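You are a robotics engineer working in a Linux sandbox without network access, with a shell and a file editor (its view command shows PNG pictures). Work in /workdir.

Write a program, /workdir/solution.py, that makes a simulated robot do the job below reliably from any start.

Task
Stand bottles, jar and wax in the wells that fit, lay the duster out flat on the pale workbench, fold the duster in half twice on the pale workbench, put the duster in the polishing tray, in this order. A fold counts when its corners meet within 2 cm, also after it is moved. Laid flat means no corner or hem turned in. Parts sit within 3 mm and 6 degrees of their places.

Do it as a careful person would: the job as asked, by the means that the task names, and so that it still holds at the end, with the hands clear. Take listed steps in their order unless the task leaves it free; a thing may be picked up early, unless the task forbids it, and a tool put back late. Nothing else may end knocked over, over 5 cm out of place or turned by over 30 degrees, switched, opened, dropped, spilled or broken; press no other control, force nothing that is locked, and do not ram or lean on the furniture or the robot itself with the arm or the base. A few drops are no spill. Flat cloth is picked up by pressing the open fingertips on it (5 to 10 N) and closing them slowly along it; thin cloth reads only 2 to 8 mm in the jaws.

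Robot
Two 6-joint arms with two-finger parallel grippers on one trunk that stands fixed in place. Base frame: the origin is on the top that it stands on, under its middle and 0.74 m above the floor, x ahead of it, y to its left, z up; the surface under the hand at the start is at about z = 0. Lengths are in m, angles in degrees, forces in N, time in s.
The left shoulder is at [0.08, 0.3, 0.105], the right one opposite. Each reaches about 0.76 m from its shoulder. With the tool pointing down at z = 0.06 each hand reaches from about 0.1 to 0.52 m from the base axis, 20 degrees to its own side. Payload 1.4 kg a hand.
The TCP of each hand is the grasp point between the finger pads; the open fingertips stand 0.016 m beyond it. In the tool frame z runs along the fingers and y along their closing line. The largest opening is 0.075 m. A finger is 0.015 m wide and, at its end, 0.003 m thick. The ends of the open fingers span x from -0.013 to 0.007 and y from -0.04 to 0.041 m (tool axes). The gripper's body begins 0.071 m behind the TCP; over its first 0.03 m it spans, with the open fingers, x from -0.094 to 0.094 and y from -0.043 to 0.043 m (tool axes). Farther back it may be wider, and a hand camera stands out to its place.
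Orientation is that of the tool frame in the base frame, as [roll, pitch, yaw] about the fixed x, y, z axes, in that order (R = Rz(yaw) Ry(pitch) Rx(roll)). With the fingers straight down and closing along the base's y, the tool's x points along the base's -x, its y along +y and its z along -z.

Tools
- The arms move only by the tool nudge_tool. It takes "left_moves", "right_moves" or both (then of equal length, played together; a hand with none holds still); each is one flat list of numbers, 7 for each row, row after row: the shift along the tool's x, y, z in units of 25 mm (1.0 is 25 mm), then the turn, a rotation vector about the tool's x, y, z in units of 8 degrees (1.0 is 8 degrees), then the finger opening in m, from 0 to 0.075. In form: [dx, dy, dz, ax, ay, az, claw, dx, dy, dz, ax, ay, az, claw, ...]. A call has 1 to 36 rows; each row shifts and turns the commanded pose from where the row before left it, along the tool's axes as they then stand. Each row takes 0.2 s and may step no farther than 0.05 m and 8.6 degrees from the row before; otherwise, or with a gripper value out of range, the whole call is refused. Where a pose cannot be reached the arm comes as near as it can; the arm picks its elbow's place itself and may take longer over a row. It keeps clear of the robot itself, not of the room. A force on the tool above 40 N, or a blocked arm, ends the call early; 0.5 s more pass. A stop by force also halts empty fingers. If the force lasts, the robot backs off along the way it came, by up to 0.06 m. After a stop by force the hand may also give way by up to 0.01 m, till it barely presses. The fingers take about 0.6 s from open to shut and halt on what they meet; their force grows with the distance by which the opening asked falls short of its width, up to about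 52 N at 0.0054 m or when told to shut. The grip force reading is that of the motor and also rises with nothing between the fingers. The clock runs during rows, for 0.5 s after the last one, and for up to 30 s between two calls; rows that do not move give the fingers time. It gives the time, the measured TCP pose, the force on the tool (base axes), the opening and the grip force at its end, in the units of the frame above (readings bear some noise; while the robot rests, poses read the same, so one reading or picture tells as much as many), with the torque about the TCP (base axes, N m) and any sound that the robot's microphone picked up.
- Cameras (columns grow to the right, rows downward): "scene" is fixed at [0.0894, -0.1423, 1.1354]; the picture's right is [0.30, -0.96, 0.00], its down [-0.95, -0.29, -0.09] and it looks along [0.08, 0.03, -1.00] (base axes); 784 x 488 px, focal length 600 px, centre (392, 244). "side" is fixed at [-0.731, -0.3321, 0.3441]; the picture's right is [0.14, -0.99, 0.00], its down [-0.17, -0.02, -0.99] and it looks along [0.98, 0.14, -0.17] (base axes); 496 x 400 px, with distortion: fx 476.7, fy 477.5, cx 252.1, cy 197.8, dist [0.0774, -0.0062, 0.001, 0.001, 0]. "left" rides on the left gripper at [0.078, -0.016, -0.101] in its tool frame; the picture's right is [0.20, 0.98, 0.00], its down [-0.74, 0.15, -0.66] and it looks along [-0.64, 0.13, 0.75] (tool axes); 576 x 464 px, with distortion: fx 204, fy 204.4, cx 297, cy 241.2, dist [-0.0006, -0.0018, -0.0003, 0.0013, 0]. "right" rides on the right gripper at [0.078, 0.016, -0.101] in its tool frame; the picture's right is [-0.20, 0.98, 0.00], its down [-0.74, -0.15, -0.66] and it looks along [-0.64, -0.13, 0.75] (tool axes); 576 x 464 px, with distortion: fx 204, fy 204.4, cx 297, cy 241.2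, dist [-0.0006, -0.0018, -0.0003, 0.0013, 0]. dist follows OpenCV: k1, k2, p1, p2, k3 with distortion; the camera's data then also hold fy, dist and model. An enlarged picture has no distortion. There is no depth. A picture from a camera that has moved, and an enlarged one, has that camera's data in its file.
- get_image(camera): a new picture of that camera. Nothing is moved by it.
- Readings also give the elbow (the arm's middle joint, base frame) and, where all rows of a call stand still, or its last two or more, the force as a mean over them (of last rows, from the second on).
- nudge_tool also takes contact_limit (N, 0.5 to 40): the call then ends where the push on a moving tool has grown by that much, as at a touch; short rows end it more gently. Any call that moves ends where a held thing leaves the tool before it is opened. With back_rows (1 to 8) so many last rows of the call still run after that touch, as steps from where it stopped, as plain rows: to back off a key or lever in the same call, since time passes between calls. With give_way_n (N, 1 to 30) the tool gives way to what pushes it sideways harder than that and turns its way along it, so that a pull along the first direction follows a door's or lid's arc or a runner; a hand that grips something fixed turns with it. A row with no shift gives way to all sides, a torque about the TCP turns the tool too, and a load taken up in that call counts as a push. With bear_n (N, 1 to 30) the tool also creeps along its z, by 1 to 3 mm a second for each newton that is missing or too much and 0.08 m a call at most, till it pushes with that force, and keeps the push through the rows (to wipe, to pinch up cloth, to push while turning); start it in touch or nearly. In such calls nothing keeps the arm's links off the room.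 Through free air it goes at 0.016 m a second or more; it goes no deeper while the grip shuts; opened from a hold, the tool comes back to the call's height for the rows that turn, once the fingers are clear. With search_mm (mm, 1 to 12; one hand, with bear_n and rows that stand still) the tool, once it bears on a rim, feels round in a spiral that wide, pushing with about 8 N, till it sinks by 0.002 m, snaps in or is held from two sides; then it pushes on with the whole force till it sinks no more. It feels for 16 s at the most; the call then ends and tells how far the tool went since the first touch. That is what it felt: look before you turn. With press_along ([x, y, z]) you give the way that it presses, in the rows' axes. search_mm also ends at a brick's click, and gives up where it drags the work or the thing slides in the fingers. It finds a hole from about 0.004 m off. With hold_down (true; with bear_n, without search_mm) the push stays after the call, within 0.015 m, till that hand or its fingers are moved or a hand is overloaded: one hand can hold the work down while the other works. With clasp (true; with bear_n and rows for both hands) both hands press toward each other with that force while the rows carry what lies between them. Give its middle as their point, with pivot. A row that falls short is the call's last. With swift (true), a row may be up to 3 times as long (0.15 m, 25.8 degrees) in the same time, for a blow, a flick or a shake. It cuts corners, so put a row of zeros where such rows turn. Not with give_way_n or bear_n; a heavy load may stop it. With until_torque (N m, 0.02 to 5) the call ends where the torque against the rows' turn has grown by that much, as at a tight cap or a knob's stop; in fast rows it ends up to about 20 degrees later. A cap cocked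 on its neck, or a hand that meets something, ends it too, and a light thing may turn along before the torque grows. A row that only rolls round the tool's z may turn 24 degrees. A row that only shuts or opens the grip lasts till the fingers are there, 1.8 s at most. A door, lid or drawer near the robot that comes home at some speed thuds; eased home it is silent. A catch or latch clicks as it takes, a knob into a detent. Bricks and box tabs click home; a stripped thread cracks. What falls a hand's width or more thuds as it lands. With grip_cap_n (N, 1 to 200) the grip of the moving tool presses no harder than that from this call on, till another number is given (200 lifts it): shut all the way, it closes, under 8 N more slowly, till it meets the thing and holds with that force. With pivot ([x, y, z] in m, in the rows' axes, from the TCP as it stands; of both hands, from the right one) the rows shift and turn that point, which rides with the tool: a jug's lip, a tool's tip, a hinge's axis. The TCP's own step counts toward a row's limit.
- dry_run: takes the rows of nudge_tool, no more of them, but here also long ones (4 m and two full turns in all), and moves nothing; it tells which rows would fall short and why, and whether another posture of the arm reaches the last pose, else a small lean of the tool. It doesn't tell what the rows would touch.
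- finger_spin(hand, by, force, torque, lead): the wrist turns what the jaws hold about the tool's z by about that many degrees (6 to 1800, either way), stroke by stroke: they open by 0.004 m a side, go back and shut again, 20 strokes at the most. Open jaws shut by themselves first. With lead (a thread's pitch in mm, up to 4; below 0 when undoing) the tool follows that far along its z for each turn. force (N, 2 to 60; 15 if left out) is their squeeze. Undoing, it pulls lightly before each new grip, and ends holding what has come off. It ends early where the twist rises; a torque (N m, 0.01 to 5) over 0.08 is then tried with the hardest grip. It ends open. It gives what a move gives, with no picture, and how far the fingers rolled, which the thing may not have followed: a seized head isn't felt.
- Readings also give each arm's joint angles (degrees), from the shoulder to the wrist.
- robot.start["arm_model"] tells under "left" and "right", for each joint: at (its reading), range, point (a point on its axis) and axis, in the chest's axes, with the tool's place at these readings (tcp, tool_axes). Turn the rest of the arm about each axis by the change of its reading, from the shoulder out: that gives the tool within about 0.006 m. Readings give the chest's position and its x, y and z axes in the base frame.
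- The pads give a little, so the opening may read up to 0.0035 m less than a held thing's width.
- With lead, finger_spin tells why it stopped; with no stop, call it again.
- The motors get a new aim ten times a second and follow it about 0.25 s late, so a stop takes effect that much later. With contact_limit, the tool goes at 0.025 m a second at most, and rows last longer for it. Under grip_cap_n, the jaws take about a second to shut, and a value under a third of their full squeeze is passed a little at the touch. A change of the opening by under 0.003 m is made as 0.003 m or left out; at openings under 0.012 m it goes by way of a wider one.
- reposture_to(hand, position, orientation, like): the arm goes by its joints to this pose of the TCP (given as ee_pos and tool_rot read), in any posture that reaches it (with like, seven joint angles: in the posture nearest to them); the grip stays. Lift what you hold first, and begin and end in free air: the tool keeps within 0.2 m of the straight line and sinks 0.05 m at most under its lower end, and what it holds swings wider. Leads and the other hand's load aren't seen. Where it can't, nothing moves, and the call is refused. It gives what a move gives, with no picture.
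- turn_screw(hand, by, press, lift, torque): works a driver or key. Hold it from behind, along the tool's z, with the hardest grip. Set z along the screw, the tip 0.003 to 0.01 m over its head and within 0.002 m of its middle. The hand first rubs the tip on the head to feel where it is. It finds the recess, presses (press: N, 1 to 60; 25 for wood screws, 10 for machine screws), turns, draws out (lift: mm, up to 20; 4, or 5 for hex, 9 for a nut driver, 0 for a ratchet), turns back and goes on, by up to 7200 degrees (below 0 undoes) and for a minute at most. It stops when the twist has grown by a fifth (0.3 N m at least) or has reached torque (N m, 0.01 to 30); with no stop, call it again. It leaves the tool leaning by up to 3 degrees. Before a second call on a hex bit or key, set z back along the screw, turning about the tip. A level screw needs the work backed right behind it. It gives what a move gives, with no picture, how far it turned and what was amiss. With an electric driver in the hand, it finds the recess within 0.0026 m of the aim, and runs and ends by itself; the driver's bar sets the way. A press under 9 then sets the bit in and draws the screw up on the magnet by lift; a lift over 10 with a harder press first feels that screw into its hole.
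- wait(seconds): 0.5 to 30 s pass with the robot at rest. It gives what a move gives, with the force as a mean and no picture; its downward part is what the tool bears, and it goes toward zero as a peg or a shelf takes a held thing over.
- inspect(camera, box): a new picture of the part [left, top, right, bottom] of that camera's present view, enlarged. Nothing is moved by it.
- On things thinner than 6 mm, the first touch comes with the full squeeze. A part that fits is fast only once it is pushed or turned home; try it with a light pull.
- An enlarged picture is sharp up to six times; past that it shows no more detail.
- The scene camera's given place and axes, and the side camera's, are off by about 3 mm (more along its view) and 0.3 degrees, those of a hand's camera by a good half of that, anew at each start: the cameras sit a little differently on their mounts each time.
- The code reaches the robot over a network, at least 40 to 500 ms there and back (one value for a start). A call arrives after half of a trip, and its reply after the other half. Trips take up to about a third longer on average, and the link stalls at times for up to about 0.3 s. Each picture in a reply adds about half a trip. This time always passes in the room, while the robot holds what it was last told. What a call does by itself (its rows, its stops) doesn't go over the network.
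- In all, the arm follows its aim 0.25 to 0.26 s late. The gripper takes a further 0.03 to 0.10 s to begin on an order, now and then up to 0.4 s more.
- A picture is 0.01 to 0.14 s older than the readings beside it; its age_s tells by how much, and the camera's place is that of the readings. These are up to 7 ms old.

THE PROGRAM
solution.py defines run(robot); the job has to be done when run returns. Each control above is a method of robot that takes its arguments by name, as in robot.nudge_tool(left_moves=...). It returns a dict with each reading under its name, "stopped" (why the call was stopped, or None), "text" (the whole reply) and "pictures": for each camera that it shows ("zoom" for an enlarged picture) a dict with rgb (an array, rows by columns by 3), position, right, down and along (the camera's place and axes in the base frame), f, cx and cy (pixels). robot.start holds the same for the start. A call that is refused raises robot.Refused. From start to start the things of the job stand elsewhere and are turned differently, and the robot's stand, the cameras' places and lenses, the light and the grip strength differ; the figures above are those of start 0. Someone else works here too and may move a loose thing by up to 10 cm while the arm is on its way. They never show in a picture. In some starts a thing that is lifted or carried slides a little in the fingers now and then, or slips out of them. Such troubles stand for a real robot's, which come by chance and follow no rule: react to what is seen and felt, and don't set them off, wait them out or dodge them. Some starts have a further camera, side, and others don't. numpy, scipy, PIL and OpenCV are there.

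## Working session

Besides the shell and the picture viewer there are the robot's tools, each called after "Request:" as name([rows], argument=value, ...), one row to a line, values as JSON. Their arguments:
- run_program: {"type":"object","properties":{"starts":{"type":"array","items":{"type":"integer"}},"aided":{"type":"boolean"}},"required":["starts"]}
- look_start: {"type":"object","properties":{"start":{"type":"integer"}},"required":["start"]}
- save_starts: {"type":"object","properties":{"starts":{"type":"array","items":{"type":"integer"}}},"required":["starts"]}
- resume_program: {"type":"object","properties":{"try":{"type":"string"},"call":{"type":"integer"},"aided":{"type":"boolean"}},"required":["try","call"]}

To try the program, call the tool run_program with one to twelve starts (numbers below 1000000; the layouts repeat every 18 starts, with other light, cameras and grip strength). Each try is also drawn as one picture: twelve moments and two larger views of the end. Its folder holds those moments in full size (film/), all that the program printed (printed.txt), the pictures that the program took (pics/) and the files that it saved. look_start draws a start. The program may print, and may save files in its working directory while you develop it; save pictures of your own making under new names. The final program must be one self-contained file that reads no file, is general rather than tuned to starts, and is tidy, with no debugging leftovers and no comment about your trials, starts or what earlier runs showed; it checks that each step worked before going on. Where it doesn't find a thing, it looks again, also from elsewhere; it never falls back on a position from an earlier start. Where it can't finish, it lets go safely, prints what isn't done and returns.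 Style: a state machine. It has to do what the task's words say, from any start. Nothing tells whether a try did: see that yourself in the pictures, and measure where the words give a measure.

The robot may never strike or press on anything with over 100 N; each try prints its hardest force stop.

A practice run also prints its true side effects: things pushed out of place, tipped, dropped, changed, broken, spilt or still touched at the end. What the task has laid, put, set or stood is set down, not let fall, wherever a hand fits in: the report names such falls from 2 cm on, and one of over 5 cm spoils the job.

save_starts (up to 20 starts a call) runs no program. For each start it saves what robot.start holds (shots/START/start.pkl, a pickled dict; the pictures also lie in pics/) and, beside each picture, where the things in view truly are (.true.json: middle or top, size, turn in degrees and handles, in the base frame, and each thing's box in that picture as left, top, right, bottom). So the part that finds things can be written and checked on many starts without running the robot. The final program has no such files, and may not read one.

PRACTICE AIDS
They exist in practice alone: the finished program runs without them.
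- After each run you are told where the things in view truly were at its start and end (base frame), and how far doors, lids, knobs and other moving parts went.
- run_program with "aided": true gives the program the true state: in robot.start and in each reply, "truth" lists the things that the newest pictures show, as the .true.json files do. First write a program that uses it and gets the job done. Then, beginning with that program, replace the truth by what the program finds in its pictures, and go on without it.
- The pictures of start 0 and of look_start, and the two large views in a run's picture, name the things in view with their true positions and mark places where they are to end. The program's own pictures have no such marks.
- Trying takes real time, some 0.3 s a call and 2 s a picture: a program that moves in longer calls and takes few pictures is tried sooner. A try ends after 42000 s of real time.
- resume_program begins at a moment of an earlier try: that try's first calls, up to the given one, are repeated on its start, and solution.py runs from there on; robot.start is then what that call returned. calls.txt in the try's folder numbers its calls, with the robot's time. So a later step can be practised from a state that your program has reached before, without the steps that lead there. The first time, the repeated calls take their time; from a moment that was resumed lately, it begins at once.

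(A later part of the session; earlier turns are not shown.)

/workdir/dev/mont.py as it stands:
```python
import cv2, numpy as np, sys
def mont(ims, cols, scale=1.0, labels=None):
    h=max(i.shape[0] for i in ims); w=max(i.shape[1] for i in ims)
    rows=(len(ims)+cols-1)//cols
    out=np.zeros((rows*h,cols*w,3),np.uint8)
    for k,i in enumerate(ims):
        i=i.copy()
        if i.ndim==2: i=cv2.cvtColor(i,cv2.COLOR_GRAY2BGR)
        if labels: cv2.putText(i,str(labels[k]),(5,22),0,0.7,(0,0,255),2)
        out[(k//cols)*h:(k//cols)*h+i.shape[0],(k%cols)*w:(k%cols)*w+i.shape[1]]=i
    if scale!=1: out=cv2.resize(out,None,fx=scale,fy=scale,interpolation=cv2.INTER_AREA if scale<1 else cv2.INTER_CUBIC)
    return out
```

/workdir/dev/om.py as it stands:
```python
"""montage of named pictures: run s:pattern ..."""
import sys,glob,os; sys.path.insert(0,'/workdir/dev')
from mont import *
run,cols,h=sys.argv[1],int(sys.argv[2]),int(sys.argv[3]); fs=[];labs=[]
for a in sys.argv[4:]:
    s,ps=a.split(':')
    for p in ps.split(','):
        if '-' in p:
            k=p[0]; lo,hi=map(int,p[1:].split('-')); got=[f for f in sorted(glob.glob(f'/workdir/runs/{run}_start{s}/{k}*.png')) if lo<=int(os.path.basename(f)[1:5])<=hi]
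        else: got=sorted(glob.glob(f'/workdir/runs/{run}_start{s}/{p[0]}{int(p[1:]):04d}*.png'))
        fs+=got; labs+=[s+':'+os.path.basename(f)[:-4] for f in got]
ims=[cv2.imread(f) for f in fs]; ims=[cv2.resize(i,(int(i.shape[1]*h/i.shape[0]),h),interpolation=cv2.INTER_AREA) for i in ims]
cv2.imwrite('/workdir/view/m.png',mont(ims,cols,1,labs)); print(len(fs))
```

Request:
run_program(starts=[44,45,54,55,56,57,58,59,60,61,64,65], aided=true)

```text
start 44: the program ran to its end; ended at 1705 s after 849 calls; force stops 0; side effects: none; picture: runs/148_start44/film.png
truly, at the start (base frame, m): polishing tray middle [0.322, 0.097, 0.014], turned -117.0 degrees; shellac bottle middle [0.311, 0.041, 0.054], turned -117.0 degrees; oil bottle middle [0.259, 0.184, 0.046], turned -117.0 degrees; pumice jar middle [0.226, 0.095, 0.034], turned -117.0 degrees; wax stick middle [0.347, 0.135, 0.044], turned -117.0 degrees; duster middle [0.328, 0.651, 0.022], its own corners [[0.31, 0.525, 0.001], [0.247, 0.637, 0.001], [0.338, 0.711, 0.001], [0.434, 0.707, 0.001]], 26% lying open; pale workbench top [0.16, 0.345, 0.0], turned -90.0 degrees; polishing tray top [0.29, 0.113, 0.006], turned -117.0 degrees
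truly, at the end (base frame, m): polishing tray middle [0.283, -0.292, 0.014], turned -89.0 degrees; shellac bottle middle [0.399, -0.206, 0.054], turned -90.0 degrees; oil bottle middle [0.4, -0.261, 0.046], turned -136.0 degrees; pumice jar middle [0.4, -0.32, 0.034], turned -85.0 degrees; wax stick middle [0.401, -0.38, 0.044], turned -105.0 degrees; duster middle [0.31, 0.032, 0.002], its own corners [[0.488, -0.137, 0.007], [0.47, 0.203, 0.019], [0.165, 0.203, 0.001], [0.136, -0.149, 0.001]], 96% lying open; pale workbench top [0.16, 0.345, 0.0], turned -90.0 degrees; polishing tray top [0.247, -0.292, 0.006], turned -89.0 degrees; bird loudspeaker project board middle [-0.015, 0.1, -0.323], turned 90.0 degrees
fold_again: the corner's two layers did not stand up
spread_duster: a pinch took no cloth
spread_duster: a pinch took no cloth

start 45: the program ran to its end; ended at 1698 s after 844 calls; force stops 0; side effects: none; picture: runs/148_start45/film.png
truly, at the start (base frame, m): polishing tray middle [0.243, -0.012, 0.014], turned 29.0 degrees; shellac bottle middle [0.284, 0.028, 0.054], turned 29.0 degrees; oil bottle middle [0.244, -0.119, 0.046], turned 29.0 degrees; pumice jar middle [0.323, -0.065, 0.034], turned 29.0 degrees; wax stick middle [0.201, -0.029, 0.044], turned 29.0 degrees; duster middle [0.294, 0.571, 0.017], its own corners [[0.241, 0.458, 0.001], [0.215, 0.587, 0.001], [0.411, 0.645, 0.001], [0.406, 0.59, 0.001]], 27% lying open; pale workbench top [0.16, 0.345, 0.0], turned -90.0 degrees; polishing tray top [0.26, -0.043, 0.006], turned 29.0 degrees
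truly, at the end (base frame, m): polishing tray middle [0.281, -0.29, 0.014], turned 89.0 degrees; shellac bottle middle [0.162, -0.372, 0.054], turned 53.0 degrees; oil bottle middle [0.163, -0.316, 0.046], turned 59.0 degrees; pumice jar middle [0.164, -0.256, 0.034], turned 70.0 degrees; wax stick middle [0.166, -0.197, 0.044], turned 90.0 degrees; duster middle [0.35, 0.023, 0.003], its own corners [[0.531, -0.134, 0.008], [0.502, 0.145, 0.023], [0.192, 0.107, 0.023], [0.194, -0.14, 0.008]], 84% lying open; pale workbench top [0.16, 0.345, 0.0], turned -90.0 degrees; polishing tray top [0.317, -0.29, 0.006], turned 89.0 degrees
fold_again: the corner's two layers did not stand up
spread_duster: a pinch took no cloth

start 54: the program ran to its end; ended at 2072 s after 985 calls; force stops 0; side effects: none; picture: runs/148_start54/film.png
truly, at the start (base frame, m): polishing tray middle [0.227, -0.056, 0.014], turned 86.0 degrees; shellac bottle middle [0.216, 0.0, 0.054], turned 86.0 degrees; oil bottle middle [0.318, -0.113, 0.046], turned 86.0 degrees; pumice jar middle [0.315, -0.017, 0.034], turned 86.0 degrees; wax stick middle [0.219, -0.101, 0.044], turned 86.0 degrees; duster middle [0.281, -0.543, 0.02], its own corners [[0.243, -0.427, 0.001], [0.34, -0.489, 0.001], [0.264, -0.643, 0.001], [0.31, -0.592, 0.065]], 23% lying open; pale workbench top [0.34, -0.345, 0.0], turned 90.0 degrees; polishing tray top [0.263, -0.059, 0.006], turned 86.0 degrees
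truly, at the end (base frame, m): polishing tray middle [0.278, 0.288, 0.014], turned 92.0 degrees; shellac bottle middle [0.164, 0.199, 0.054], turned 67.0 degrees; oil bottle middle [0.162, 0.254, 0.046], turned 111.0 degrees; pumice jar middle [0.16, 0.314, 0.034], turned 32.0 degrees; wax stick middle [0.158, 0.373, 0.044], turned 73.0 degrees; duster middle [0.266, -0.239, 0.002], its own corners [[0.345, -0.065, 0.001], [0.344, -0.065, 0.002], [0.355, -0.414, 0.005], [0.353, -0.409, 0.001]], 52% lying open; pale workbench top [0.34, -0.345, 0.0], turned 90.0 degrees; polishing tray top [0.314, 0.289, 0.006], turned 92.0 degrees; yellow plug middle [0.115, -0.753, 0.007], turned -90.0 degrees; yellow lead middle [0.024, -0.78, 0.003]; yellow plug middle [0.115, -0.807, 0.007], turned -90.0 degrees; red plug middle [0.115, -0.861, 0.007], turned -90.0 degrees; red lead middle [0.024, -0.888, 0.003]; red plug middle [0.115, -0.915, 0.007], turned -90.0 degrees; white plug middle [0.115, -0.969, 0.007], turned -90.0 degrees; white lead middle [0.024, -0.996, 0.003]
stand_containers: the shellac bottle slid in the fingers
stand_containers: the shellac bottle slid in the fingers
fold_again: the fingers did not get both layers
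fold_again: the corner's two layers did not stand up
fold_again: the corner's two layers did not stand up
fold_again: the corner's two layers did not stand up
fold_again: the corner's two layers did not stand up
fold_again: the corner's two layers did not stand up

start 55: the program ran to its end; ended at 1787 s after 789 calls; force stops 0; side effects: none; picture: runs/148_start55/film.png
truly, at the start (base frame, m): polishing tray middle [0.242, -0.007, 0.014], turned -164.0 degrees; shellac bottle middle [0.193, -0.037, 0.054], turned -164.0 degrees; oil bottle middle [0.263, 0.098, 0.046], turned -164.0 degrees; pumice jar middle [0.175, 0.061, 0.034], turned -164.0 degrees; wax stick middle [0.286, 0.0, 0.044], turned -164.0 degrees; duster middle [0.223, 0.576, 0.02], its own corners [[0.174, 0.469, 0.001], [0.145, 0.593, 0.001], [0.358, 0.639, 0.002], [0.277, 0.607, 0.062]], 25% lying open; pale workbench top [0.06, 0.345, 0.0], turned -90.0 degrees; polishing tray top [0.232, 0.027, 0.006], turned -164.0 degrees
truly, at the end (base frame, m): polishing tray middle [0.28, -0.294, 0.014], turned -88.0 degrees; shellac bottle middle [0.395, -0.205, 0.054], turned -89.0 degrees; oil bottle middle [0.397, -0.26, 0.046], turned -120.0 degrees; pumice jar middle [0.398, -0.321, 0.034], turned -96.0 degrees; wax stick middle [0.4, -0.379, 0.044], turned -116.0 degrees; duster middle [0.328, 0.046, 0.0], its own corners [[0.245, -0.116, 0.012], [0.242, 0.187, 0.014], [0.479, 0.164, -0.025], [0.465, -0.115, -0.032]], 71% lying open; pale workbench top [0.06, 0.345, 0.0], turned -90.0 degrees; polishing tray top [0.244, -0.295, 0.006], turned -88.0 degrees
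stow_duster: the fingers did not get the fold

start 56: the program ran to its end; ended at 1823 s after 807 calls; force stops 0; side effects: none; picture: runs/148_start56/film.png
truly, at the start (base frame, m): polishing tray middle [0.345, 0.061, 0.014], turned 158.0 degrees; shellac bottle middle [0.289, 0.067, 0.054], turned 158.0 degrees; oil bottle middle [0.427, 0.131, 0.046], turned 158.0 degrees; pumice jar middle [0.335, 0.157, 0.034], turned 158.0 degrees; wax stick middle [0.385, 0.04, 0.044], turned 158.0 degrees; duster middle [0.304, 0.62, 0.022], its own corners [[0.247, 0.5, 0.001], [0.229, 0.632, 0.001], [0.359, 0.69, 0.001], [0.407, 0.646, 0.056]], 25% lying open; pale workbench top [0.16, 0.345, 0.0], turned -90.0 degrees; polishing tray top [0.359, 0.095, 0.006], turned 158.0 degrees
truly, at the end (base frame, m): polishing tray middle [0.277, -0.291, 0.014], turned 89.0 degrees; shellac bottle middle [0.16, -0.374, 0.054], turned 88.0 degrees; oil bottle middle [0.16, -0.319, 0.046], turned 89.0 degrees; pumice jar middle [0.161, -0.259, 0.034], turned 87.0 degrees; wax stick middle [0.162, -0.2, 0.044], turned 98.0 degrees; duster middle [0.331, 0.05, 0.002], its own corners [[0.504, -0.116, 0.001], [0.504, 0.131, 0.001], [0.2, 0.14, 0.032], [0.218, -0.113, 0.006]], 76% lying open; pale workbench top [0.16, 0.345, 0.0], turned -90.0 degrees; polishing tray top [0.313, -0.291, 0.006], turned 89.0 degrees
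fold_again: the corner's two layers did not stand up
fold_again: the corner's two layers did not stand up
fold_again: the corner's two layers did not stand up
fold_again: the corner's two layers did not stand up
fold_again: the corner's two layers did not stand up
fold_again: the corner's two layers did not stand up
fold_again: the corner's two layers did not stand up
fold_again: the corner's two layers did not stand up
fold_again: the corner's two layers did not stand up
fold_again: the corner's two layers did not stand up

start 57: the program ran to its end; ended at 1779 s after 923 calls; force stops 0; side effects: none; picture: runs/148_start57/film.png
truly, at the start (base frame, m): polishing tray middle [0.312, 0.009, 0.014], turned 23.0 degrees; shellac bottle middle [0.357, 0.044, 0.054], turned 23.0 degrees; oil bottle middle [0.304, -0.098, 0.046], turned 23.0 degrees; pumice jar middle [0.387, -0.052, 0.034], turned 23.0 degrees; wax stick middle [0.269, -0.004, 0.044], turned 23.0 degrees; duster middle [0.266, 0.511, 0.023], its own corners [[0.227, 0.405, 0.001], [0.202, 0.536, 0.005], [0.335, 0.567, 0.001], [0.239, 0.576, 0.019]], 19% lying open; pale workbench top [0.21, 0.295, 0.0], turned -90.0 degrees; polishing tray top [0.326, -0.024, 0.006], turned 23.0 degrees; yellow plug middle [0.435, 0.703, 0.007], turned 90.0 degrees
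truly, at the end (base frame, m): polishing tray middle [0.278, -0.29, 0.014], turned 88.0 degrees; shellac bottle middle [0.158, -0.37, 0.054], turned 60.0 degrees; oil bottle middle [0.161, -0.316, 0.046], turned 121.0 degrees; pumice jar middle [0.162, -0.256, 0.034], turned 83.0 degrees; wax stick middle [0.164, -0.196, 0.044], turned 100.0 degrees; duster middle [0.264, 0.237, 0.001], its own corners [[0.347, 0.41, 0.001], [0.35, 0.411, 0.001], [0.342, 0.057, 0.008], [0.342, 0.057, 0.004]], 52% lying open; pale workbench top [0.21, 0.295, 0.0], turned -90.0 degrees; polishing tray top [0.314, -0.291, 0.006], turned 88.0 degrees
fold_again: the strip's closed corner is not to be seen
fold_again: the fingers did not get both layers
spread_duster: a pinch took no cloth
fold_again: the fingers did not get both layers
fold_again: the fingers did not get both layers
fold_again: the corner's two layers did not stand up
fold_again: the fingers did not get both layers
fold_again: the fingers did not get both layers

start 58: the program ran to its end; ended at 1848 s after 886 calls; force stops 0; side effects: none; picture: runs/148_start58/film.png
truly, at the start (base frame, m): polishing tray middle [0.382, 0.024, 0.014], turned -172.0 degrees; shellac bottle middle [0.33, 0.001, 0.054], turned -172.0 degrees; oil bottle middle [0.417, 0.125, 0.046], turned -172.0 degrees; pumice jar middle [0.325, 0.101, 0.034], turned -172.0 degrees; wax stick middle [0.427, 0.025, 0.044], turned -172.0 degrees; duster middle [0.226, 0.581, 0.02], its own corners [[0.245, 0.476, 0.001], [0.156, 0.554, 0.001], [0.193, 0.681, 0.023], [0.217, 0.659, 0.017]], 20% lying open; pale workbench top [0.16, 0.345, 0.0], turned -90.0 degrees; polishing tray top [0.376, 0.059, 0.006], turned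 -172.0 degrees
truly, at the end (base frame, m): polishing tray middle [0.284, -0.285, 0.014], turned -89.0 degrees; shellac bottle middle [0.398, -0.196, 0.054], turned -83.0 degrees; oil bottle middle [0.4, -0.251, 0.046], turned -131.0 degrees; pumice jar middle [0.402, -0.312, 0.034], turned -90.0 degrees; wax stick middle [0.404, -0.37, 0.044], turned -95.0 degrees; duster middle [0.239, -0.289, 0.009], its own corners [[0.334, -0.217, 0.007], [0.333, -0.219, 0.007], [0.319, -0.206, 0.015], [0.316, -0.209, 0.013]], 26% lying open; pale workbench top [0.16, 0.345, 0.0], turned -90.0 degrees; polishing tray top [0.248, -0.286, 0.006], turned -89.0 degrees
stand_containers: the pumice jar is not in the fingers
stand_containers: the pumice jar is not in the fingers
spread_duster: a pinch took no cloth
spread_duster: a pinch took no cloth
fold_again: the corner's two layers did not stand up

start 59: the program ran to its end; ended at 1843 s after 939 calls; force stops 0; side effects: none; picture: runs/148_start59/film.png
truly, at the start (base frame, m): polishing tray middle [0.342, -0.052, 0.014], turned 177.0 degrees; shellac bottle middle [0.287, -0.064, 0.054], turned 177.0 degrees; oil bottle middle [0.397, 0.041, 0.046], turned 177.0 degrees; pumice jar middle [0.301, 0.035, 0.034], turned 177.0 degrees; wax stick middle [0.387, -0.059, 0.044], turned 177.0 degrees; duster middle [0.132, 0.553, 0.02], its own corners [[0.182, 0.432, 0.001], [0.074, 0.513, 0.001], [0.16, 0.686, 0.022], [0.083, 0.605, 0.042]], 22% lying open; pale workbench top [0.11, 0.295, 0.0], turned -90.0 degrees; polishing tray top [0.344, -0.016, 0.006], turned 177.0 degrees; yellow plug middle [0.335, 0.703, 0.007], turned 90.0 degrees
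truly, at the end (base frame, m): polishing tray middle [0.341, -0.055, 0.014], turned 176.0 degrees; shellac bottle middle [0.417, -0.178, 0.054], turned 152.0 degrees; oil bottle middle [0.362, -0.174, 0.046], turned 159.0 degrees; pumice jar middle [0.302, -0.169, 0.034], turned 168.0 degrees; wax stick middle [0.243, -0.166, 0.044], turned 142.0 degrees; duster middle [0.342, -0.02, 0.009], its own corners [[0.277, 0.076, 0.009], [0.278, 0.077, 0.01], [0.28, 0.081, 0.007], [0.282, 0.08, 0.008]], 26% lying open; pale workbench top [0.11, 0.295, 0.0], turned -90.0 degrees; polishing tray top [0.343, -0.019, 0.006], turned 176.0 degrees
spread_duster: the duster slipped out of the fingers
spread_duster: a pinch took no cloth
fold_again: the corner's two layers did not stand up
fold_again: the corner's two layers did not stand up

start 60: the program ran to its end; ended at 1597 s after 796 calls; force stops 0; side effects: none; picture: runs/148_start60/film.png
truly, at the start (base frame, m): polishing tray middle [0.365, -0.103, 0.014], turned 77.0 degrees; shellac bottle middle [0.363, -0.046, 0.054], turned 77.0 degrees; oil bottle middle [0.446, -0.173, 0.046], turned 77.0 degrees; pumice jar middle [0.458, -0.078, 0.034], turned 77.0 degrees; wax stick middle [0.35, -0.145, 0.044], turned 77.0 degrees; duster middle [0.23, 0.628, 0.024], its own corners [[0.275, 0.529, 0.001], [0.164, 0.594, 0.005], [0.222, 0.714, 0.027], [0.201, 0.671, 0.034]], 19% lying open; pale workbench top [0.16, 0.345, 0.0], turned -90.0 degrees; polishing tray top [0.4, -0.111, 0.006], turned 77.0 degrees
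truly, at the end (base frame, m): polishing tray middle [0.278, -0.297, 0.014], turned 89.0 degrees; shellac bottle middle [0.16, -0.381, 0.054], turned 81.0 degrees; oil bottle middle [0.16, -0.325, 0.046], turned 126.0 degrees; pumice jar middle [0.161, -0.265, 0.034], turned 85.0 degrees; wax stick middle [0.162, -0.206, 0.044], turned 88.0 degrees; duster middle [0.327, 0.036, 0.002], its own corners [[0.482, 0.222, 0.005], [0.204, 0.179, 0.021], [0.206, -0.151, 0.001], [0.506, -0.125, 0.001]], 87% lying open; pale workbench top [0.16, 0.345, 0.0], turned -90.0 degrees; polishing tray top [0.314, -0.297, 0.006], turned 89.0 degrees
spread_duster: a pinch took no cloth
spread_duster: a pinch took no cloth

start 61: the program ran to its end; ended at 1767 s after 758 calls; force stops 0; side effects: none; picture: runs/148_start61/film.png
truly, at the start (base frame, m): polishing tray middle [0.379, -0.026, 0.014], turned -93.0 degrees; shellac bottle middle [0.391, -0.082, 0.054], turned -93.0 degrees; oil bottle middle [0.287, 0.028, 0.046], turned -93.0 degrees; pumice jar middle [0.292, -0.067, 0.034], turned -93.0 degrees; wax stick middle [0.386, 0.019, 0.044], turned -93.0 degrees; duster middle [0.313, 0.556, 0.023], its own corners [[0.363, 0.456, 0.001], [0.258, 0.538, 0.006], [0.25, 0.647, 0.049], [0.256, 0.535, 0.06]], 19% lying open; polishing tray top [0.343, -0.024, 0.006], turned -93.0 degrees; yellow plug middle [0.435, 0.703, 0.007], turned 90.0 degrees
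truly, at the end (base frame, m): polishing tray middle [0.283, -0.291, 0.014], turned -91.0 degrees; shellac bottle middle [0.401, -0.208, 0.054], turned -70.0 degrees; oil bottle middle [0.401, -0.262, 0.046], turned -82.0 degrees; pumice jar middle [0.399, -0.322, 0.034], turned -79.0 degrees; wax stick middle [0.399, -0.382, 0.044], turned -76.0 degrees; duster middle [0.315, 0.064, 0.001], its own corners [[0.14, -0.12, 0.001], [0.169, 0.217, 0.001], [0.486, 0.249, 0.002], [0.479, -0.092, 0.013]], 99% lying open; pale workbench top [0.21, 0.295, 0.0], turned -90.0 degrees; polishing tray top [0.247, -0.291, 0.006], turned -91.0 degrees
spread_duster: a pinch took no cloth
spread_duster: a pinch took no cloth
spread_duster: a pinch took no cloth

start 64: the program ran to its end; ended at 1861 s after 811 calls; force stops 0; side effects: none; picture: runs/148_start64/film.png
truly, at the start (base frame, m): polishing tray middle [0.34, -0.131, 0.014], turned -15.0 degrees; shellac bottle middle [0.397, -0.131, 0.054], turned -15.0 degrees; oil bottle middle [0.267, -0.209, 0.046], turned -15.0 degrees; pumice jar middle [0.361, -0.225, 0.034], turned -15.0 degrees; wax stick middle [0.298, -0.114, 0.044], turned -15.0 degrees; duster middle [0.305, 0.626, 0.022], its own corners [[0.29, 0.507, 0.001], [0.225, 0.631, 0.001], [0.325, 0.679, 0.001], [0.389, 0.606, 0.001]], 23% lying open; pale workbench top [0.16, 0.345, 0.0], turned -90.0 degrees; polishing tray top [0.331, -0.166, 0.006], turned -15.0 degrees
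truly, at the end (base frame, m): polishing tray middle [0.285, -0.288, 0.014], turned -89.0 degrees; shellac bottle middle [0.4, -0.202, 0.054], turned -57.0 degrees; oil bottle middle [0.401, -0.256, 0.046], turned -87.0 degrees; pumice jar middle [0.402, -0.317, 0.034], turned -60.0 degrees; wax stick middle [0.403, -0.375, 0.044], turned -69.0 degrees; duster middle [0.475, 0.011, 0.007], its own corners [[0.347, -0.151, 0.012], [0.518, -0.142, 0.002], [0.483, 0.181, 0.003], [0.371, 0.14, 0.001]], 57% lying open; pale workbench top [0.16, 0.345, 0.0], turned -90.0 degrees; polishing tray top [0.249, -0.289, 0.006], turned -89.0 degrees
spread_duster: a pinch took no cloth
spread_duster: a pinch took no cloth
spread_duster: a pinch took no cloth
spread_duster: a pinch took no cloth

start 65: the program ran to its end; ended at 1728 s after 798 calls; force stops 0; side effects: none; picture: runs/148_start65/film.png
truly, at the start (base frame, m): polishing tray middle [0.284, 0.064, 0.014], turned -107.0 degrees; shellac bottle middle [0.282, 0.007, 0.054], turned -107.0 degrees; oil bottle middle [0.208, 0.14, 0.046], turned -107.0 degrees; pumice jar middle [0.19, 0.046, 0.034], turned -107.0 degrees; wax stick middle [0.302, 0.106, 0.044], turned -107.0 degrees; duster middle [0.179, 0.561, 0.021], its own corners [[0.237, 0.445, 0.001], [0.134, 0.538, 0.001], [0.219, 0.629, 0.026], [0.163, 0.622, 0.055]], 21% lying open; pale workbench top [0.16, 0.295, 0.0], turned -90.0 degrees; polishing tray top [0.249, 0.075, 0.006], turned -107.0 degrees; yellow plug middle [0.385, 0.703, 0.007], turned 90.0 degrees
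truly, at the end (base frame, m): polishing tray middle [0.278, -0.293, 0.014], turned -89.0 degrees; shellac bottle middle [0.394, -0.206, 0.054], turned -70.0 degrees; oil bottle middle [0.395, -0.261, 0.046], turned -86.0 degrees; pumice jar middle [0.396, -0.322, 0.034], turned -82.0 degrees; wax stick middle [0.397, -0.38, 0.044], turned -92.0 degrees; duster middle [0.259, 0.016, 0.006], its own corners [[0.444, 0.076, 0.009], [0.167, 0.191, 0.011], [0.151, -0.12, 0.03], [0.209, -0.152, 0.001]], 54% lying open; pale workbench top [0.16, 0.295, 0.0], turned -90.0 degrees; polishing tray top [0.242, -0.293, 0.006], turned -89.0 degrees
fold_again: the corner's two layers did not stand up
fold_again: the fingers did not get both layers
fold_again: the fingers did not get both layers
fold_again: the corner's two layers did not stand up
fold_again: the fingers did not get both layers
```

```bash
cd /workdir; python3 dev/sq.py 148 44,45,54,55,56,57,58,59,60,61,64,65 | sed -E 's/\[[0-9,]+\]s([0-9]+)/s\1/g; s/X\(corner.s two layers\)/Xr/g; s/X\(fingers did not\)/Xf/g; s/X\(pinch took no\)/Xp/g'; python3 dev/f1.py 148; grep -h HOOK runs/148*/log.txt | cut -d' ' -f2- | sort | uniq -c
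```

```text
## 44 <park> <fetch> 189:.13 T 205:.27 i19 228:.44 i21 256:.63 i33 282:.88 h G34 309:.85 O33 329:.61 h G31 352:.97s9z9 <fold> <check> 371:.49 <fold2> 380:.49s6g[5,8] <fold2> 400:.49s5g[4,5] <press> 459:.24s14g23 <stow> 468:.24s7g22 REJ 469:.24 T G26 513:.29 i34 538:.46 i24 562:.51 i24 584:.64 G26 609:.74 O29 631:.53 G33 656:.93s19z7 Xp 678:.92s11z7 G33 703:.93s12z6 Xp 725:.90 G33 751:.93s13z6 O33 773:.53 h G32 796:.94s20z10 W 807:.96s25z10 O30 829:.54 G33
## 45 <park> <fetch> 196:.24 T 213:.19 T 229:.18 i27 259:.60 i22 282:.63 i26 306:.85 O33 327:.55 h G33 351:.94s9z3 W 365:.95s10z3 h O33 387:.57 h G32 411:.94s14z13 W W 435:.94s10z11 <fold> <check> 454:.48 <fold2> 464:.48s3g[10,18] <fold2> 485:.48s3g[8,17] <press> 541:.25s11g25 <stow> 550:.25s11g25 <stow> 560:.25s10g24 <stow> 571:.25s11g25 <TRAY> 604:.25s9g22 <return> REDO <fetch> 606:.24 T 624:.29 i24 G28 674:.38 Xp G26 720:.40 G31 745:.34 i37 773:.44 i25 797:.71 i27 820:.73 G27
## 54 <park> <fetch> 261:.17 T 277:.30 i23 301:.39 i26 326:.65 i32 347:.87 i25 373:.73 O30 395:.75 h G33 418:.94s10z3 W 427:.94s9z3 O33 448:.71 h G32 473:.88 O32 495:.73 h G32 518:.96s11z11 <fold> <check> 534:.50 <fold2> 545:.49s3g[11,39] Xf <fold2> 579:.49s6g[12,34] <press> 632:.26s17g214 <stow> 645:.26s15g212 REJ 646:.26 i12 670:.19 i13 694:.23 i35 724:.60 i29 748:.82 h G31 772:.84 i23 794:.82 O31 815:.71 h G32 840:.96s9z14 <fold> <check> 858:.49 <fold2> 867:.50s8g[2,9] <fold2> 890:.50s7g[1,7] <fold2> 911:.50s8g[1,7] <fold2> 932:.50s7g[1,6] <fold2> 940:.49s8g[1,7] <fold2> 963:.50s6g[1,6] <fold2> 985:.49s7g[1,6]
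## 55 <park> <fetch> 210:.15 T 225:.20 i22 248:.44 i27 271:.68 i32 295:.78 h G34 325:.88 G26 364:.83 G28 O33 422:.39 h G33 455:.98s14z2 W 469:.98s14z2 O33 491:.30 h G33 526:.94s11z5 <fold> 527:.94s10z5 <check> 543:.50 <fold2> 552:.49s7g[3,20] <press> 607:.24s4g11 <stow> 619:.25s3g12 <stow> 629:.25s3g11 Xf <stow> 664:.23s8g14 REJ 665:.23 i14 690:.44 i24 712:.69 i31 736:.64 G30 769:.66 i27
## 56 <park> <fetch> 198:.20 T 214:.25 i28 236:.58 i26 260:.79 O34 282:.68 h G32 308:.98s12z21 W 320:.98s6z17 <fold> 321:.98s6z17 <check> 338:.50 <fold2> 347:.50s4g[5,7] <fold2> 367:.50s4g[3,6] <fold2> 389:.50s4g[5,6] <fold2> 408:.50s4g[5,6] <fold2> 418:.50s4g[4,6] <fold2> 439:.50s3g[4,9] <fold2> 460:.50s4g[4,9] 462:.50 i34 484:.88 O33 504:.63 h G33 530:.97s7z7 <fold> <check> 548:.50 <fold2> 557:.50s5g[4,5] <fold2> 578:.50s5g[5,5] <fold2> 598:.50s5g[5,5] <fold2> 619:.50s4g[5,5] <fold2> 628:.49s6g[4,6] <fold2> 648:.50s4g[5,5] <fold2> 669:.50s4g[3,4] 671:.50 i33 690:.51 h G33 715:.47 h G32 738:.59 G37 763:.45 i20 786:.68 i28
## 57 <park> <fetch> 208:.16 T 225:.19 i24 250:.32 i25 275:.56 i34 300:.88 O33 322:.74 h G32 344:.97s7z8 <fold> <check> 363:.50 <fold2> 373:.49s5g[4,8] <fold2> 413:.49s5g[5,7] Xf <fold2> 446:.49s6g[5,11] <press> 497:.25s6g13 <stow> 509:.25s6g13 REJ 510:.25 i13 535:.38 T 552:.18 i12 578:.21 i22 605:.61 Xp G28 652:.92s23z3 G28 679:.93s11z2 O32 702:.66 h G33 727:.97s7z6 <fold> <check> 746:.50 <fold2> 758:.49s5g[2,2] Xf <fold2> 792:.49s5g[2,3] Xf <fold2> 828:.49s5g[1,2] <fold2> 850:.49s4g[2,3] <fold2> 858:.49s3g[2,3] Xf <fold2> 889:.49s4g[1,3] Xf <fold2> 923:.49s5g[3,4]
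## 58 <park> <fetch> 240:.07 T 256:.26 G30 284:.43 i24 309:.77 O31 330:.65 h G32 353:.97s9z2 W h O31 383:.53 G32 406:.98s22z15 W 415:.98s6z8 <fold> <check> 433:.49 <fold2> 444:.49s4g[8,13] <press> 500:.24s17g34 <stow> 512:.24s17g35 REJ 513:.24 i12 536:.20 i29 566:.50 i28 589:.79 O31 610:.62 h G31 634:.96s17z5 h Xp 653:.96s17z9 h Xp 673:.92s19z15 W 683:.94s21z18 h O32 701:.56 h G33 726:.97s13z17 <fold> <check> 744:.49 <fold2> 753:.49s6g[7,19] <fold2> 773:.49s4g[8,18] <press> 826:.23s12g24 <stow> 838:.23s11g21 <stow> 849:.23s9g20 <TRAY> 886:.25s10g20 REJ <park>
## 59 <park> <fetch> 196:.21 T 213:.17 i31 242:.57 i27 266:.75 O35 X(duster slipped out) 289:.47 h G30 322:.97s17z16 O32 345:.43 h G33 378:.97s11z1 <fold> <check> 395:.50 <fold2> 407:.49s5g[4,12](part) <press> 466:.25s3g14 <stow> 477:.25s2g14 <stow> 486:.25s2g14 <TRAY> 520:.25s6g10 <return> REDO <fetch> 522:.24 T 542:.27 i25 568:.41 i30 592:.56 i26 615:.64 G29 642:.83 Xp 660:.82 O32 681:.56 i16 704:.61 G29 730:.97s11z4 <fold> <check> 749:.49 <fold2> 761:.49s3g[3,5](part) <fold2> 783:.49s3g[3,6](part) <fold2> 803:.49s3g[4,6] <press> 862:.24s3g9 <stow> 874:.24s3g9 <stow> 882:.25s3g9 <TRAY> 919:.25s7g6 <return> 921:.25s8g6 <return> 939:.24s5g6
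## 60 <park> <fetch> 183:.16 T 198:.23 Xp 217:.26 Xp G29 263:.55 i33 286:.89 O34 311:.69(part) h G33 339:.99s9z1(part) W h O32 378:.64(part) h G32 403:.97s8z16 <fold> <check> 420:.50 <fold2> 429:.50s7g[5,14] <press> 482:.25s5g11 <stow> 493:.25s5g11 <stow> 504:.25s3g10 <TRAY> 536:.25s11g12 REJ <park> <fetch> 539:.24 T 557:.23 i22 581:.27 i25 606:.29 i19 630:.30 i20 653:.25 i20 677:.23 i25 701:.28 G36 728:.48 G36 751:.52 i33 774:.89 h G33
## 61 <park> <fetch> 193:.18 T 208:.19 G27 239:.30 G31 267:.32 G37 293:.44 i35 320:.43 Xp G30 367:.56 G32 392:.68 i33 416:.88 O30 438:.77 h G33 464:.93s9z8 W 475:.93s8z8 Xp 494:.91s8z8 G27 521:.95s9z6 W h O32 553:.63 G30 577:.94s17z18 W 589:.95s14z18 h Xp 609:.93s16z18 W 621:.94s14z18 <fold> 622:.94s15z18 <check> 640:.48 i33 664:.88 h G33 688:.85 h G32 713:.90 O32 736:.76 G30
## 64 <park> <fetch> 183:.19 T 201:.25 i26 228:.41 i29 253:.71 O30 274:.53 G29 299:.74 i27 322:.67 i30 346:.72 O31 367:.55 G31 396:.89 Xp 418:.85 Xp 439:.82 G28 464:.89 Xp 486:.85 G30 512:.88 G29 538:.86 i27 562:.73 O29 585:.57 G29 612:.90 G28 641:.93s17z7 h O32 662:.53 i22 685:.80 G27 713:.93s40z7 Xp 735:.87 O30 757:.63 G28 783:.96s33z20 W 793:.96s35z20 O28
## 65 <park> <fetch> 182:.21 T 197:.15 i20 224:.30 i37 250:.48 i29 272:.72 i27 295:.69 i23 318:.56 i26 341:.76 i27 363:.72 O28 384:.53 G28 409:.87 G32 436:.82 O34 456:.62 h G31 482:.95s12z13 W 492:.95s13z8 h O32 514:.50 G34 537:.99s12z5 <fold> <check> 553:.50 <fold2> 565:.49s5g[4,15] <fold2> 585:.49s4g[6,15] Xf <fold2> 619:.49s3g[3,15] Xf <fold2> 657:.50s3g[3,15] <fold2> 665:.49s3g[3,15] <fold2> 687:.49s3g[3,15] Xf <fold2> 728:.49s6g[3,15] 730:.49 i34 h G32 777:.53 h G32
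148_start44  353 371 hem   moved  7  lo-up[ -3,  1] z 1, 8 was z 9, 2 | lying  5  lo-up[ -1,  5] z 1, 1 was z 1, 1
148_start45  436 454 hemWW moved  9  lo-up[ -1,  9] z 5, 6 was z 1, 1 | lying 18* lo-up[  3,-13] z 1,14 was z 9,11
148_start54  519 534 hem   moved 38* lo-up[-30, 24] z 5, 7 was z 1, 1 | lying 11  lo-up[  1, -6] z 1,11 was z 1,11
148_start54  841 858 hem   moved  2  lo-up[ -2, -1] z 1, 1 was z14, 1 | lying  8  lo-up[ -2,  7] z 1, 5 was z 5, 8
148_start55  527 543 hem   moved  3  lo-up[ -2,  2] z 1, 2 was z 2,-8 | lying 20* lo-up[ 11,-11] z 1,14 was z 5, 5
148_start56  321 338 hemW  moved  4  lo-up[  0, -4] z 1, 2 was z17, 1 | lying  7  lo-up[ -1,  7] z 1, 2 was z10, 1
148_start56  531 548 hem   moved  6  lo-up[ -2,  6] z 1, 2 was z 7, 1 | lying  4  lo-up[ -1, -4] z 1, 1 was z 6, 1
148_start57  345 363 hem   moved  8  lo-up[ -2,  8] z 1, 2 was z 1, 1 | lying  4  lo-up[ -4,  1] z 1, 2 was z 8, 1
148_start57  728 746 hem   moved  1  lo-up[ -1,  1] z 5, 6 was z 1, 1 | lying  2  lo-up[ -2,  1] z 1, 1 was z 6, 1
148_start58  416 433 tipW  moved  7  lo-up[  2, -6] z 1, 4 was z 1, 4 | lying 14  lo-up[  3, -9] z 1,12 was z 1, 8
148_start58  727 744 hem   moved 20* lo-up[  8,-11] z 2,17 was z 5,17 | lying  7  lo-up[  0,  3] z 1, 8 was z14, 8
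148_start59  379 395 hem   moved  5  lo-up[ -1,  5] z 7, 9 was z 1,-2 | lying 13  lo-up[  2,-13] z 1, 3 was z 1,-1
148_start59  731 749 tip   moved  5  lo-up[  3, -4] z 1, 2 was z 1, 1 | lying  3  lo-up[  1, -3] z 1, 2 was z 4,-11
148_start60  404 420 hem   moved  6  lo-up[  3,  2] z 1, 6 was z 8, 1 | lying 15  lo-up[  4, -4] z 2,16 was z 1,16
148_start61  622 640 hemW  moved 38* lo-up[-35, 17] z 3, 5 was z 1, 8 | lying 19* lo-up[  6,  5] z 1,19 was z 1,18
148_start65  538 553 tip   moved  4  lo-up[  0, -2] z 1, 5 was z 2, 4 | lying 15  lo-up[  3,-15] z 1, 4 was z 5, 1
```

```bash
cd /workdir; python3 dev/f2.py 148
```

```text
148_start44 459 pres run [ 3 21 -2] along [ 2 -7 -7] z [1 2 1 7] gap 23 [[-14,-1,-13],[-10,1,-23]] T[[-3,6],[-4,2]] -1.0 [177,189,176,157] s14
148_start44 468 stow run [  3  12 -10] along [ 2 -2 -3] z [1 1 2 8] gap 22 [178,184,175,162] s7
148_start45 541 pres run [-10   9  -7] along [ -4 -17 -12] z [ 1 12  1  7] gap 25 [[-13,-2,-19],[-9,-1,-31]] T[[-4,2],[0,14]] -3.0 [172,173,183,178] s11
148_start45 550 stow run [-10   9  -7] along [ -3 -17 -12] z [ 1 12  1  6] gap 25 [172,172,182,179] s11
148_start45 604 chec run [-9  7  1] along [ -4 -16 -13] z [ 7 18  7 12] gap 22 [168,179,186,172] s9
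148_start54 632 pres run [  -5    7 -127] along [  -3  -10 -171] z [ 1 11  6 28] gap 214 [[-4,-2,-24],[16,25,21]] T[[-2,-1],[0,-8]] 1.0 [191,176,188,177] s17
148_start54 645 stow run [  -5    7 -126] along [  -3  -10 -169] z [ 1 11  6 26] gap 212 [186,175,190,177] s15
148_start55 607 pres run [-3 -7  1] along [0 1 0] z [ 1  9 10 12] gap 11 [[-7,-5,-28],[-8,-3,-34]] T[[6,6],[17,16]] -4.0 [177,172,175,176] s4
148_start55 619 stow run [-3 -8  1] along [0 2 0] z [ 1  9 10 12] gap 12 [176,173,174,175] s3
148_start57 497 pres run [-1  7 -4] along [ 5 -3 -8] z [1 2 2 4] gap 13 [[-15,3,-16],[-8,4,-24]] T[[3,1],[-3,4]] -3.0 [176,177,177,178] s6
148_start57 509 stow run [-1  7 -5] along [ 5 -3 -8] z [1 2 2 4] gap 13 [176,177,177,177] s6
148_start58 500 pres run [-7 16 17] along [ -2 -16 -27] z [1 4 5 6] gap 34 [[-8,-1,-23],[-8,-1,-23]] T[[-4,-2],[0,6]] -3.0 [178,175,181,170] s17
148_start58 512 stow run [-7 16 18] along [ -2 -16 -27] z [1 4 4 6] gap 35 [177,174,183,170] s17
148_start58 826 pres run [-3 13 15] along [ -1 -20 -15] z [1 1 4 7] gap 24 [[3,-1,-21],[-6,-2,-26]] T[[0,1],[0,-2]] -3.0 [179,172,173,155] s12
148_start58 838 stow run [-3 11 12] along [ -1 -17 -12] z [1 1 3 7] gap 21 [178,173,174,157] s11
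148_start58 886 chec run [-2  8 11] along [ -1 -18 -15] z [ 7  7 13 15] gap 20 [172,177,187,175] s10
148_start59 466 pres run [-3  7 -7] along [-1  6  3] z [1 2 1 4] gap 14 [[-21,-6,-9],[-23,-5,-24]] T[[-1,7],[1,20]] 2.0 [175,176,178,176] s3
148_start59 477 stow run [-3  6 -8] along [-2  5  2] z [1 2 1 4] gap 14 [175,176,178,175] s2
148_start59 520 chec run [-3  6 -1] along [-1  4 -1] z [ 7  8  8 10] gap 10 [173,180,175,174] s6
148_start59 862 pres run [-4 -4  0] along [ 0 -4 -7] z [1 2 7 7] gap 9 [[-12,-5,-31],[-18,-5,-29]] T[[-4,3],[-3,8]] -2.0 [178,176,170,174] s3
148_start59 874 stow run [-4 -4  0] along [ 0 -4 -7] z [1 2 7 7] gap 9 [177,176,171,174] s3
148_start59 919 chec run [-2  2  3] along [-1 -4 -5] z [ 7  8 10  9] gap 6 [173,177,174,178] s7
148_start60 482 pres run [-2  8  4] along [ 2 -4 -4] z [ 1  3  3 10] gap 11 [[-4,-3,-25],[0,-2,-27]] T[[3,8],[7,12]] 0.0 [177,175,175,176] s5
148_start60 493 stow run [-2  8  4] along [ 2 -4 -4] z [ 1  3  3 10] gap 11 [176,176,175,176] s5
148_start60 536 chec run [-1  6  6] along [ 2 -7 -8] z [ 7 12 10 15] gap 12 [167,178,185,174] s11
```

```bash
cd /workdir; grep -E "tunnel|XX|== fold_again" runs/148_start56/log.txt | sed -n 1,26p | cut -c1-190; grep -h tunnel runs/148_start*/log.txt | awk '{print $7}' | tr '\n' ' '; echo; for s in 44 45 54 55 56 57 58 59 60 65; do echo -n "$s: "; grep -E "tunnel|== fold_again" runs/148_start$s/log.txt | awk '{if($2=="tunnel")printf "%s:%s ",$1,$7; else printf "| "}'; echo; done
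```

```text
345 == fold_again t=711 wall 1241 cpu 31
356   tunnel [307,82] corner [312,82] h 0 outer [348,88] [[341,438,2],[340,432,1],[329,85,1],[334,90,7]]
359   tunnel [302,81] corner [308,81] h 1 outer [348,88] [[342,436,2],[340,429,1],[322,83,1],[329,89,8]]
362   tunnel [303,78] corner [309,79] h 2 outer [348,88] [[342,433,2],[341,426,1],[317,81,1],[326,88,9]]
364   XX Setback("the corner's two layers did not stand up") < find_tunnel < scoop < take_end < fold_strip < fold_again
364 == fold_again t=753 wall 1334 cpu 32
378   tunnel [318,71] corner [337,71] h 6 outer [351,77] [[342,427,2],[341,420,1],[341,75,1],[339,79,5]]
381   tunnel [314,67] corner [329,68] h 7 outer [351,77] [[342,423,2],[341,417,1],[335,71,1],[334,77,7]]
384   tunnel [316,66] corner [328,66] h 5 outer [351,77] [[343,420,2],[341,415,1],[335,71,1],[334,78,9]]
386   XX Setback("the corner's two layers did not stand up") < find_tunnel < scoop < take_end < fold_strip < fold_again
386 == fold_again t=798 wall 1428 cpu 32
397   tunnel [328,58] corner [347,58] h 6 outer [358,65] [[342,413,2],[341,408,1],[351,62,1],[349,66,6]]
400   tunnel [326,54] corner [342,55] h 5 outer [358,65] [[343,409,2],[342,404,1],[349,59,1],[347,64,7]]
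403   tunnel [326,53] corner [337,54] h 3 outer [358,65] [[343,408,2],[342,403,1],[347,58,1],[345,65,8]]
405   XX Setback("the corner's two layers did not stand up") < find_tunnel < scoop < take_end < fold_strip < fold_again
405 == fold_again t=840 wall 1534 cpu 33
416 == fold_again t=864 wall 1563 cpu 34
428   tunnel [310,71] corner [328,70] h 4 outer [339,76] [[347,424,2],[345,419,1],[333,75,1],[328,78,6]]
431   tunnel [306,69] corner [319,69] h 4 outer [339,76] [[348,421,2],[346,417,1],[329,74,1],[325,78,7]]
434   tunnel [302,69] corner [309,69] h 1 outer [339,76] [[348,419,2],[346,415,1],[327,74,1],[325,80,8]]
436   XX Setback("the corner's two layers did not stand up") < find_tunnel < scoop < take_end < fold_strip < fold_again
436 == fold_again t=906 wall 1654 cpu 34
449   tunnel [325,58] corner [338,58] h 1 outer [346,65] [[348,412,2],[346,408,1],[341,64,1],[333,64,4]]
452   tunnel [316,56] corner [326,56] h 2 outer [346,65] [[349,409,2],[347,405,1],[337,62,1],[330,64,9]]
455   tunnel [315,55] corner [321,55] h 1 outer [346,65] [[349,407,2],[347,404,1],[335,62,1],[327,65,12]]
457   XX Setback("the corner's two layers did not stand up") < find_tunnel < scoop < take_end < fold_strip < fold_again
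4 4 4 did 7 8 7 3 7 7 did 6 9 11 13 2 2 2 did 2 2 2 did 2 2 3 did 2 2 2 did 2 2 2 did 13 0 1 2 did 6 7 5 did 6 5 3 did 4 4 1 did 1 2 1 did 1 1 0 did 2 2 2 did 2 3 5 did 5 3 5 did 6 6 6 did 10 10 11 10 4 7 11 4 4 6 did 13 13 11 0 0 0 did 11 3 6 9 2 3 4 did 3 2 2 did 1 5 11 8 10 0 0 0 did 4 10 2 7 8 2 5 7 did 5 8 9 
44: | 389:4 392:4 395:4 | | 411:7 414:8 417:7 
45: | 474:3 477:7 480:7 | | 496:6 499:9 
54: | 555:11 | 591:13 | 879:2 882:2 885:2 | | 900:2 903:2 906:2 | | 921:2 924:2 927:3 | | | 952:2 955:2 958:2 | | 974:2 977:2 980:2 | | 
55: | 564:13 
56: | 356:0 359:1 362:2 | | 378:6 381:7 384:5 | | 397:6 400:5 403:3 | | | 428:4 431:4 434:1 | | 449:1 452:2 455:1 | | | 567:1 570:1 573:0 | | 587:2 590:2 593:2 | | 608:2 611:3 614:5 | | | 637:5 640:3 643:5 | | 658:6 661:6 664:6 | | 
57: | 382:10 | 423:10 | 456:11 | 770:10 | 802:4 805:7 808:11 | 839:4 842:4 845:6 | | | 868:13 | 901:13 | 
58: | 455:11 | 762:0 765:0 768:0 | | 784:11 
59: | 417:3 420:6 423:9 | 772:2 775:3 778:4 | | 792:3 795:2 798:2 | | 814:1 817:5 820:11 
60: | 439:8 442:10 
65: | 574:0 577:0 580:0 | | 594:4 597:10 | 628:2 631:7 634:8 | | 676:2 679:5 682:7 | | 698:5 701:8 704:9 | 
```

```bash
cd /workdir; python3 dev/om.py 148 4 300 56:v356,v378,v567,v658 54:v879,v555 59:v772,v820 65:v574,v597 57:v382,v839; grep -E "stroked|take|tunnel| see" runs/148_start56/log.txt | awk '$1>344 && $1<385' | cut -c1-150
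```

```text
12
347 see [[340,446,2],[339,439,1],[343,88,1],[344,93,2]] 0.51 top 0.006 share 0.50 [359,174,357,176] stray 4 [3,2,6,3] whole 1 [7, 358, 353, 351, 346, 
356   tunnel [307,82] corner [312,82] h 0 outer [348,88] [[341,438,2],[340,432,1],[329,85,1],[334,90,7]]
359   tunnel [302,81] corner [308,81] h 1 outer [348,88] [[342,436,2],[340,429,1],[322,83,1],[329,89,8]]
362   tunnel [303,78] corner [309,79] h 2 outer [348,88] [[342,433,2],[341,426,1],[317,81,1],[326,88,9]]
364   XX Setback("the corner's two layers did not stand up") < find_tunnel < scoop < take_end < fold_strip < fold_again
367 see [[341,432,2],[340,426,1],[346,77,1],[344,80,2]] 0.51 top 0.008 share 0.50 [357,177,355,175] stray 4 [4,3,5,5] whole 1 [6, 355, 352, 349, 346, 
378   tunnel [318,71] corner [337,71] h 6 outer [351,77] [[342,427,2],[341,420,1],[341,75,1],[339,79,5]]
381   tunnel [314,67] corner [329,68] h 7 outer [351,77] [[342,423,2],[341,417,1],[335,71,1],[334,77,7]]
384   tunnel [316,66] corner [328,66] h 5 outer [351,77] [[343,420,2],[341,415,1],[335,71,1],[334,78,9]]
```

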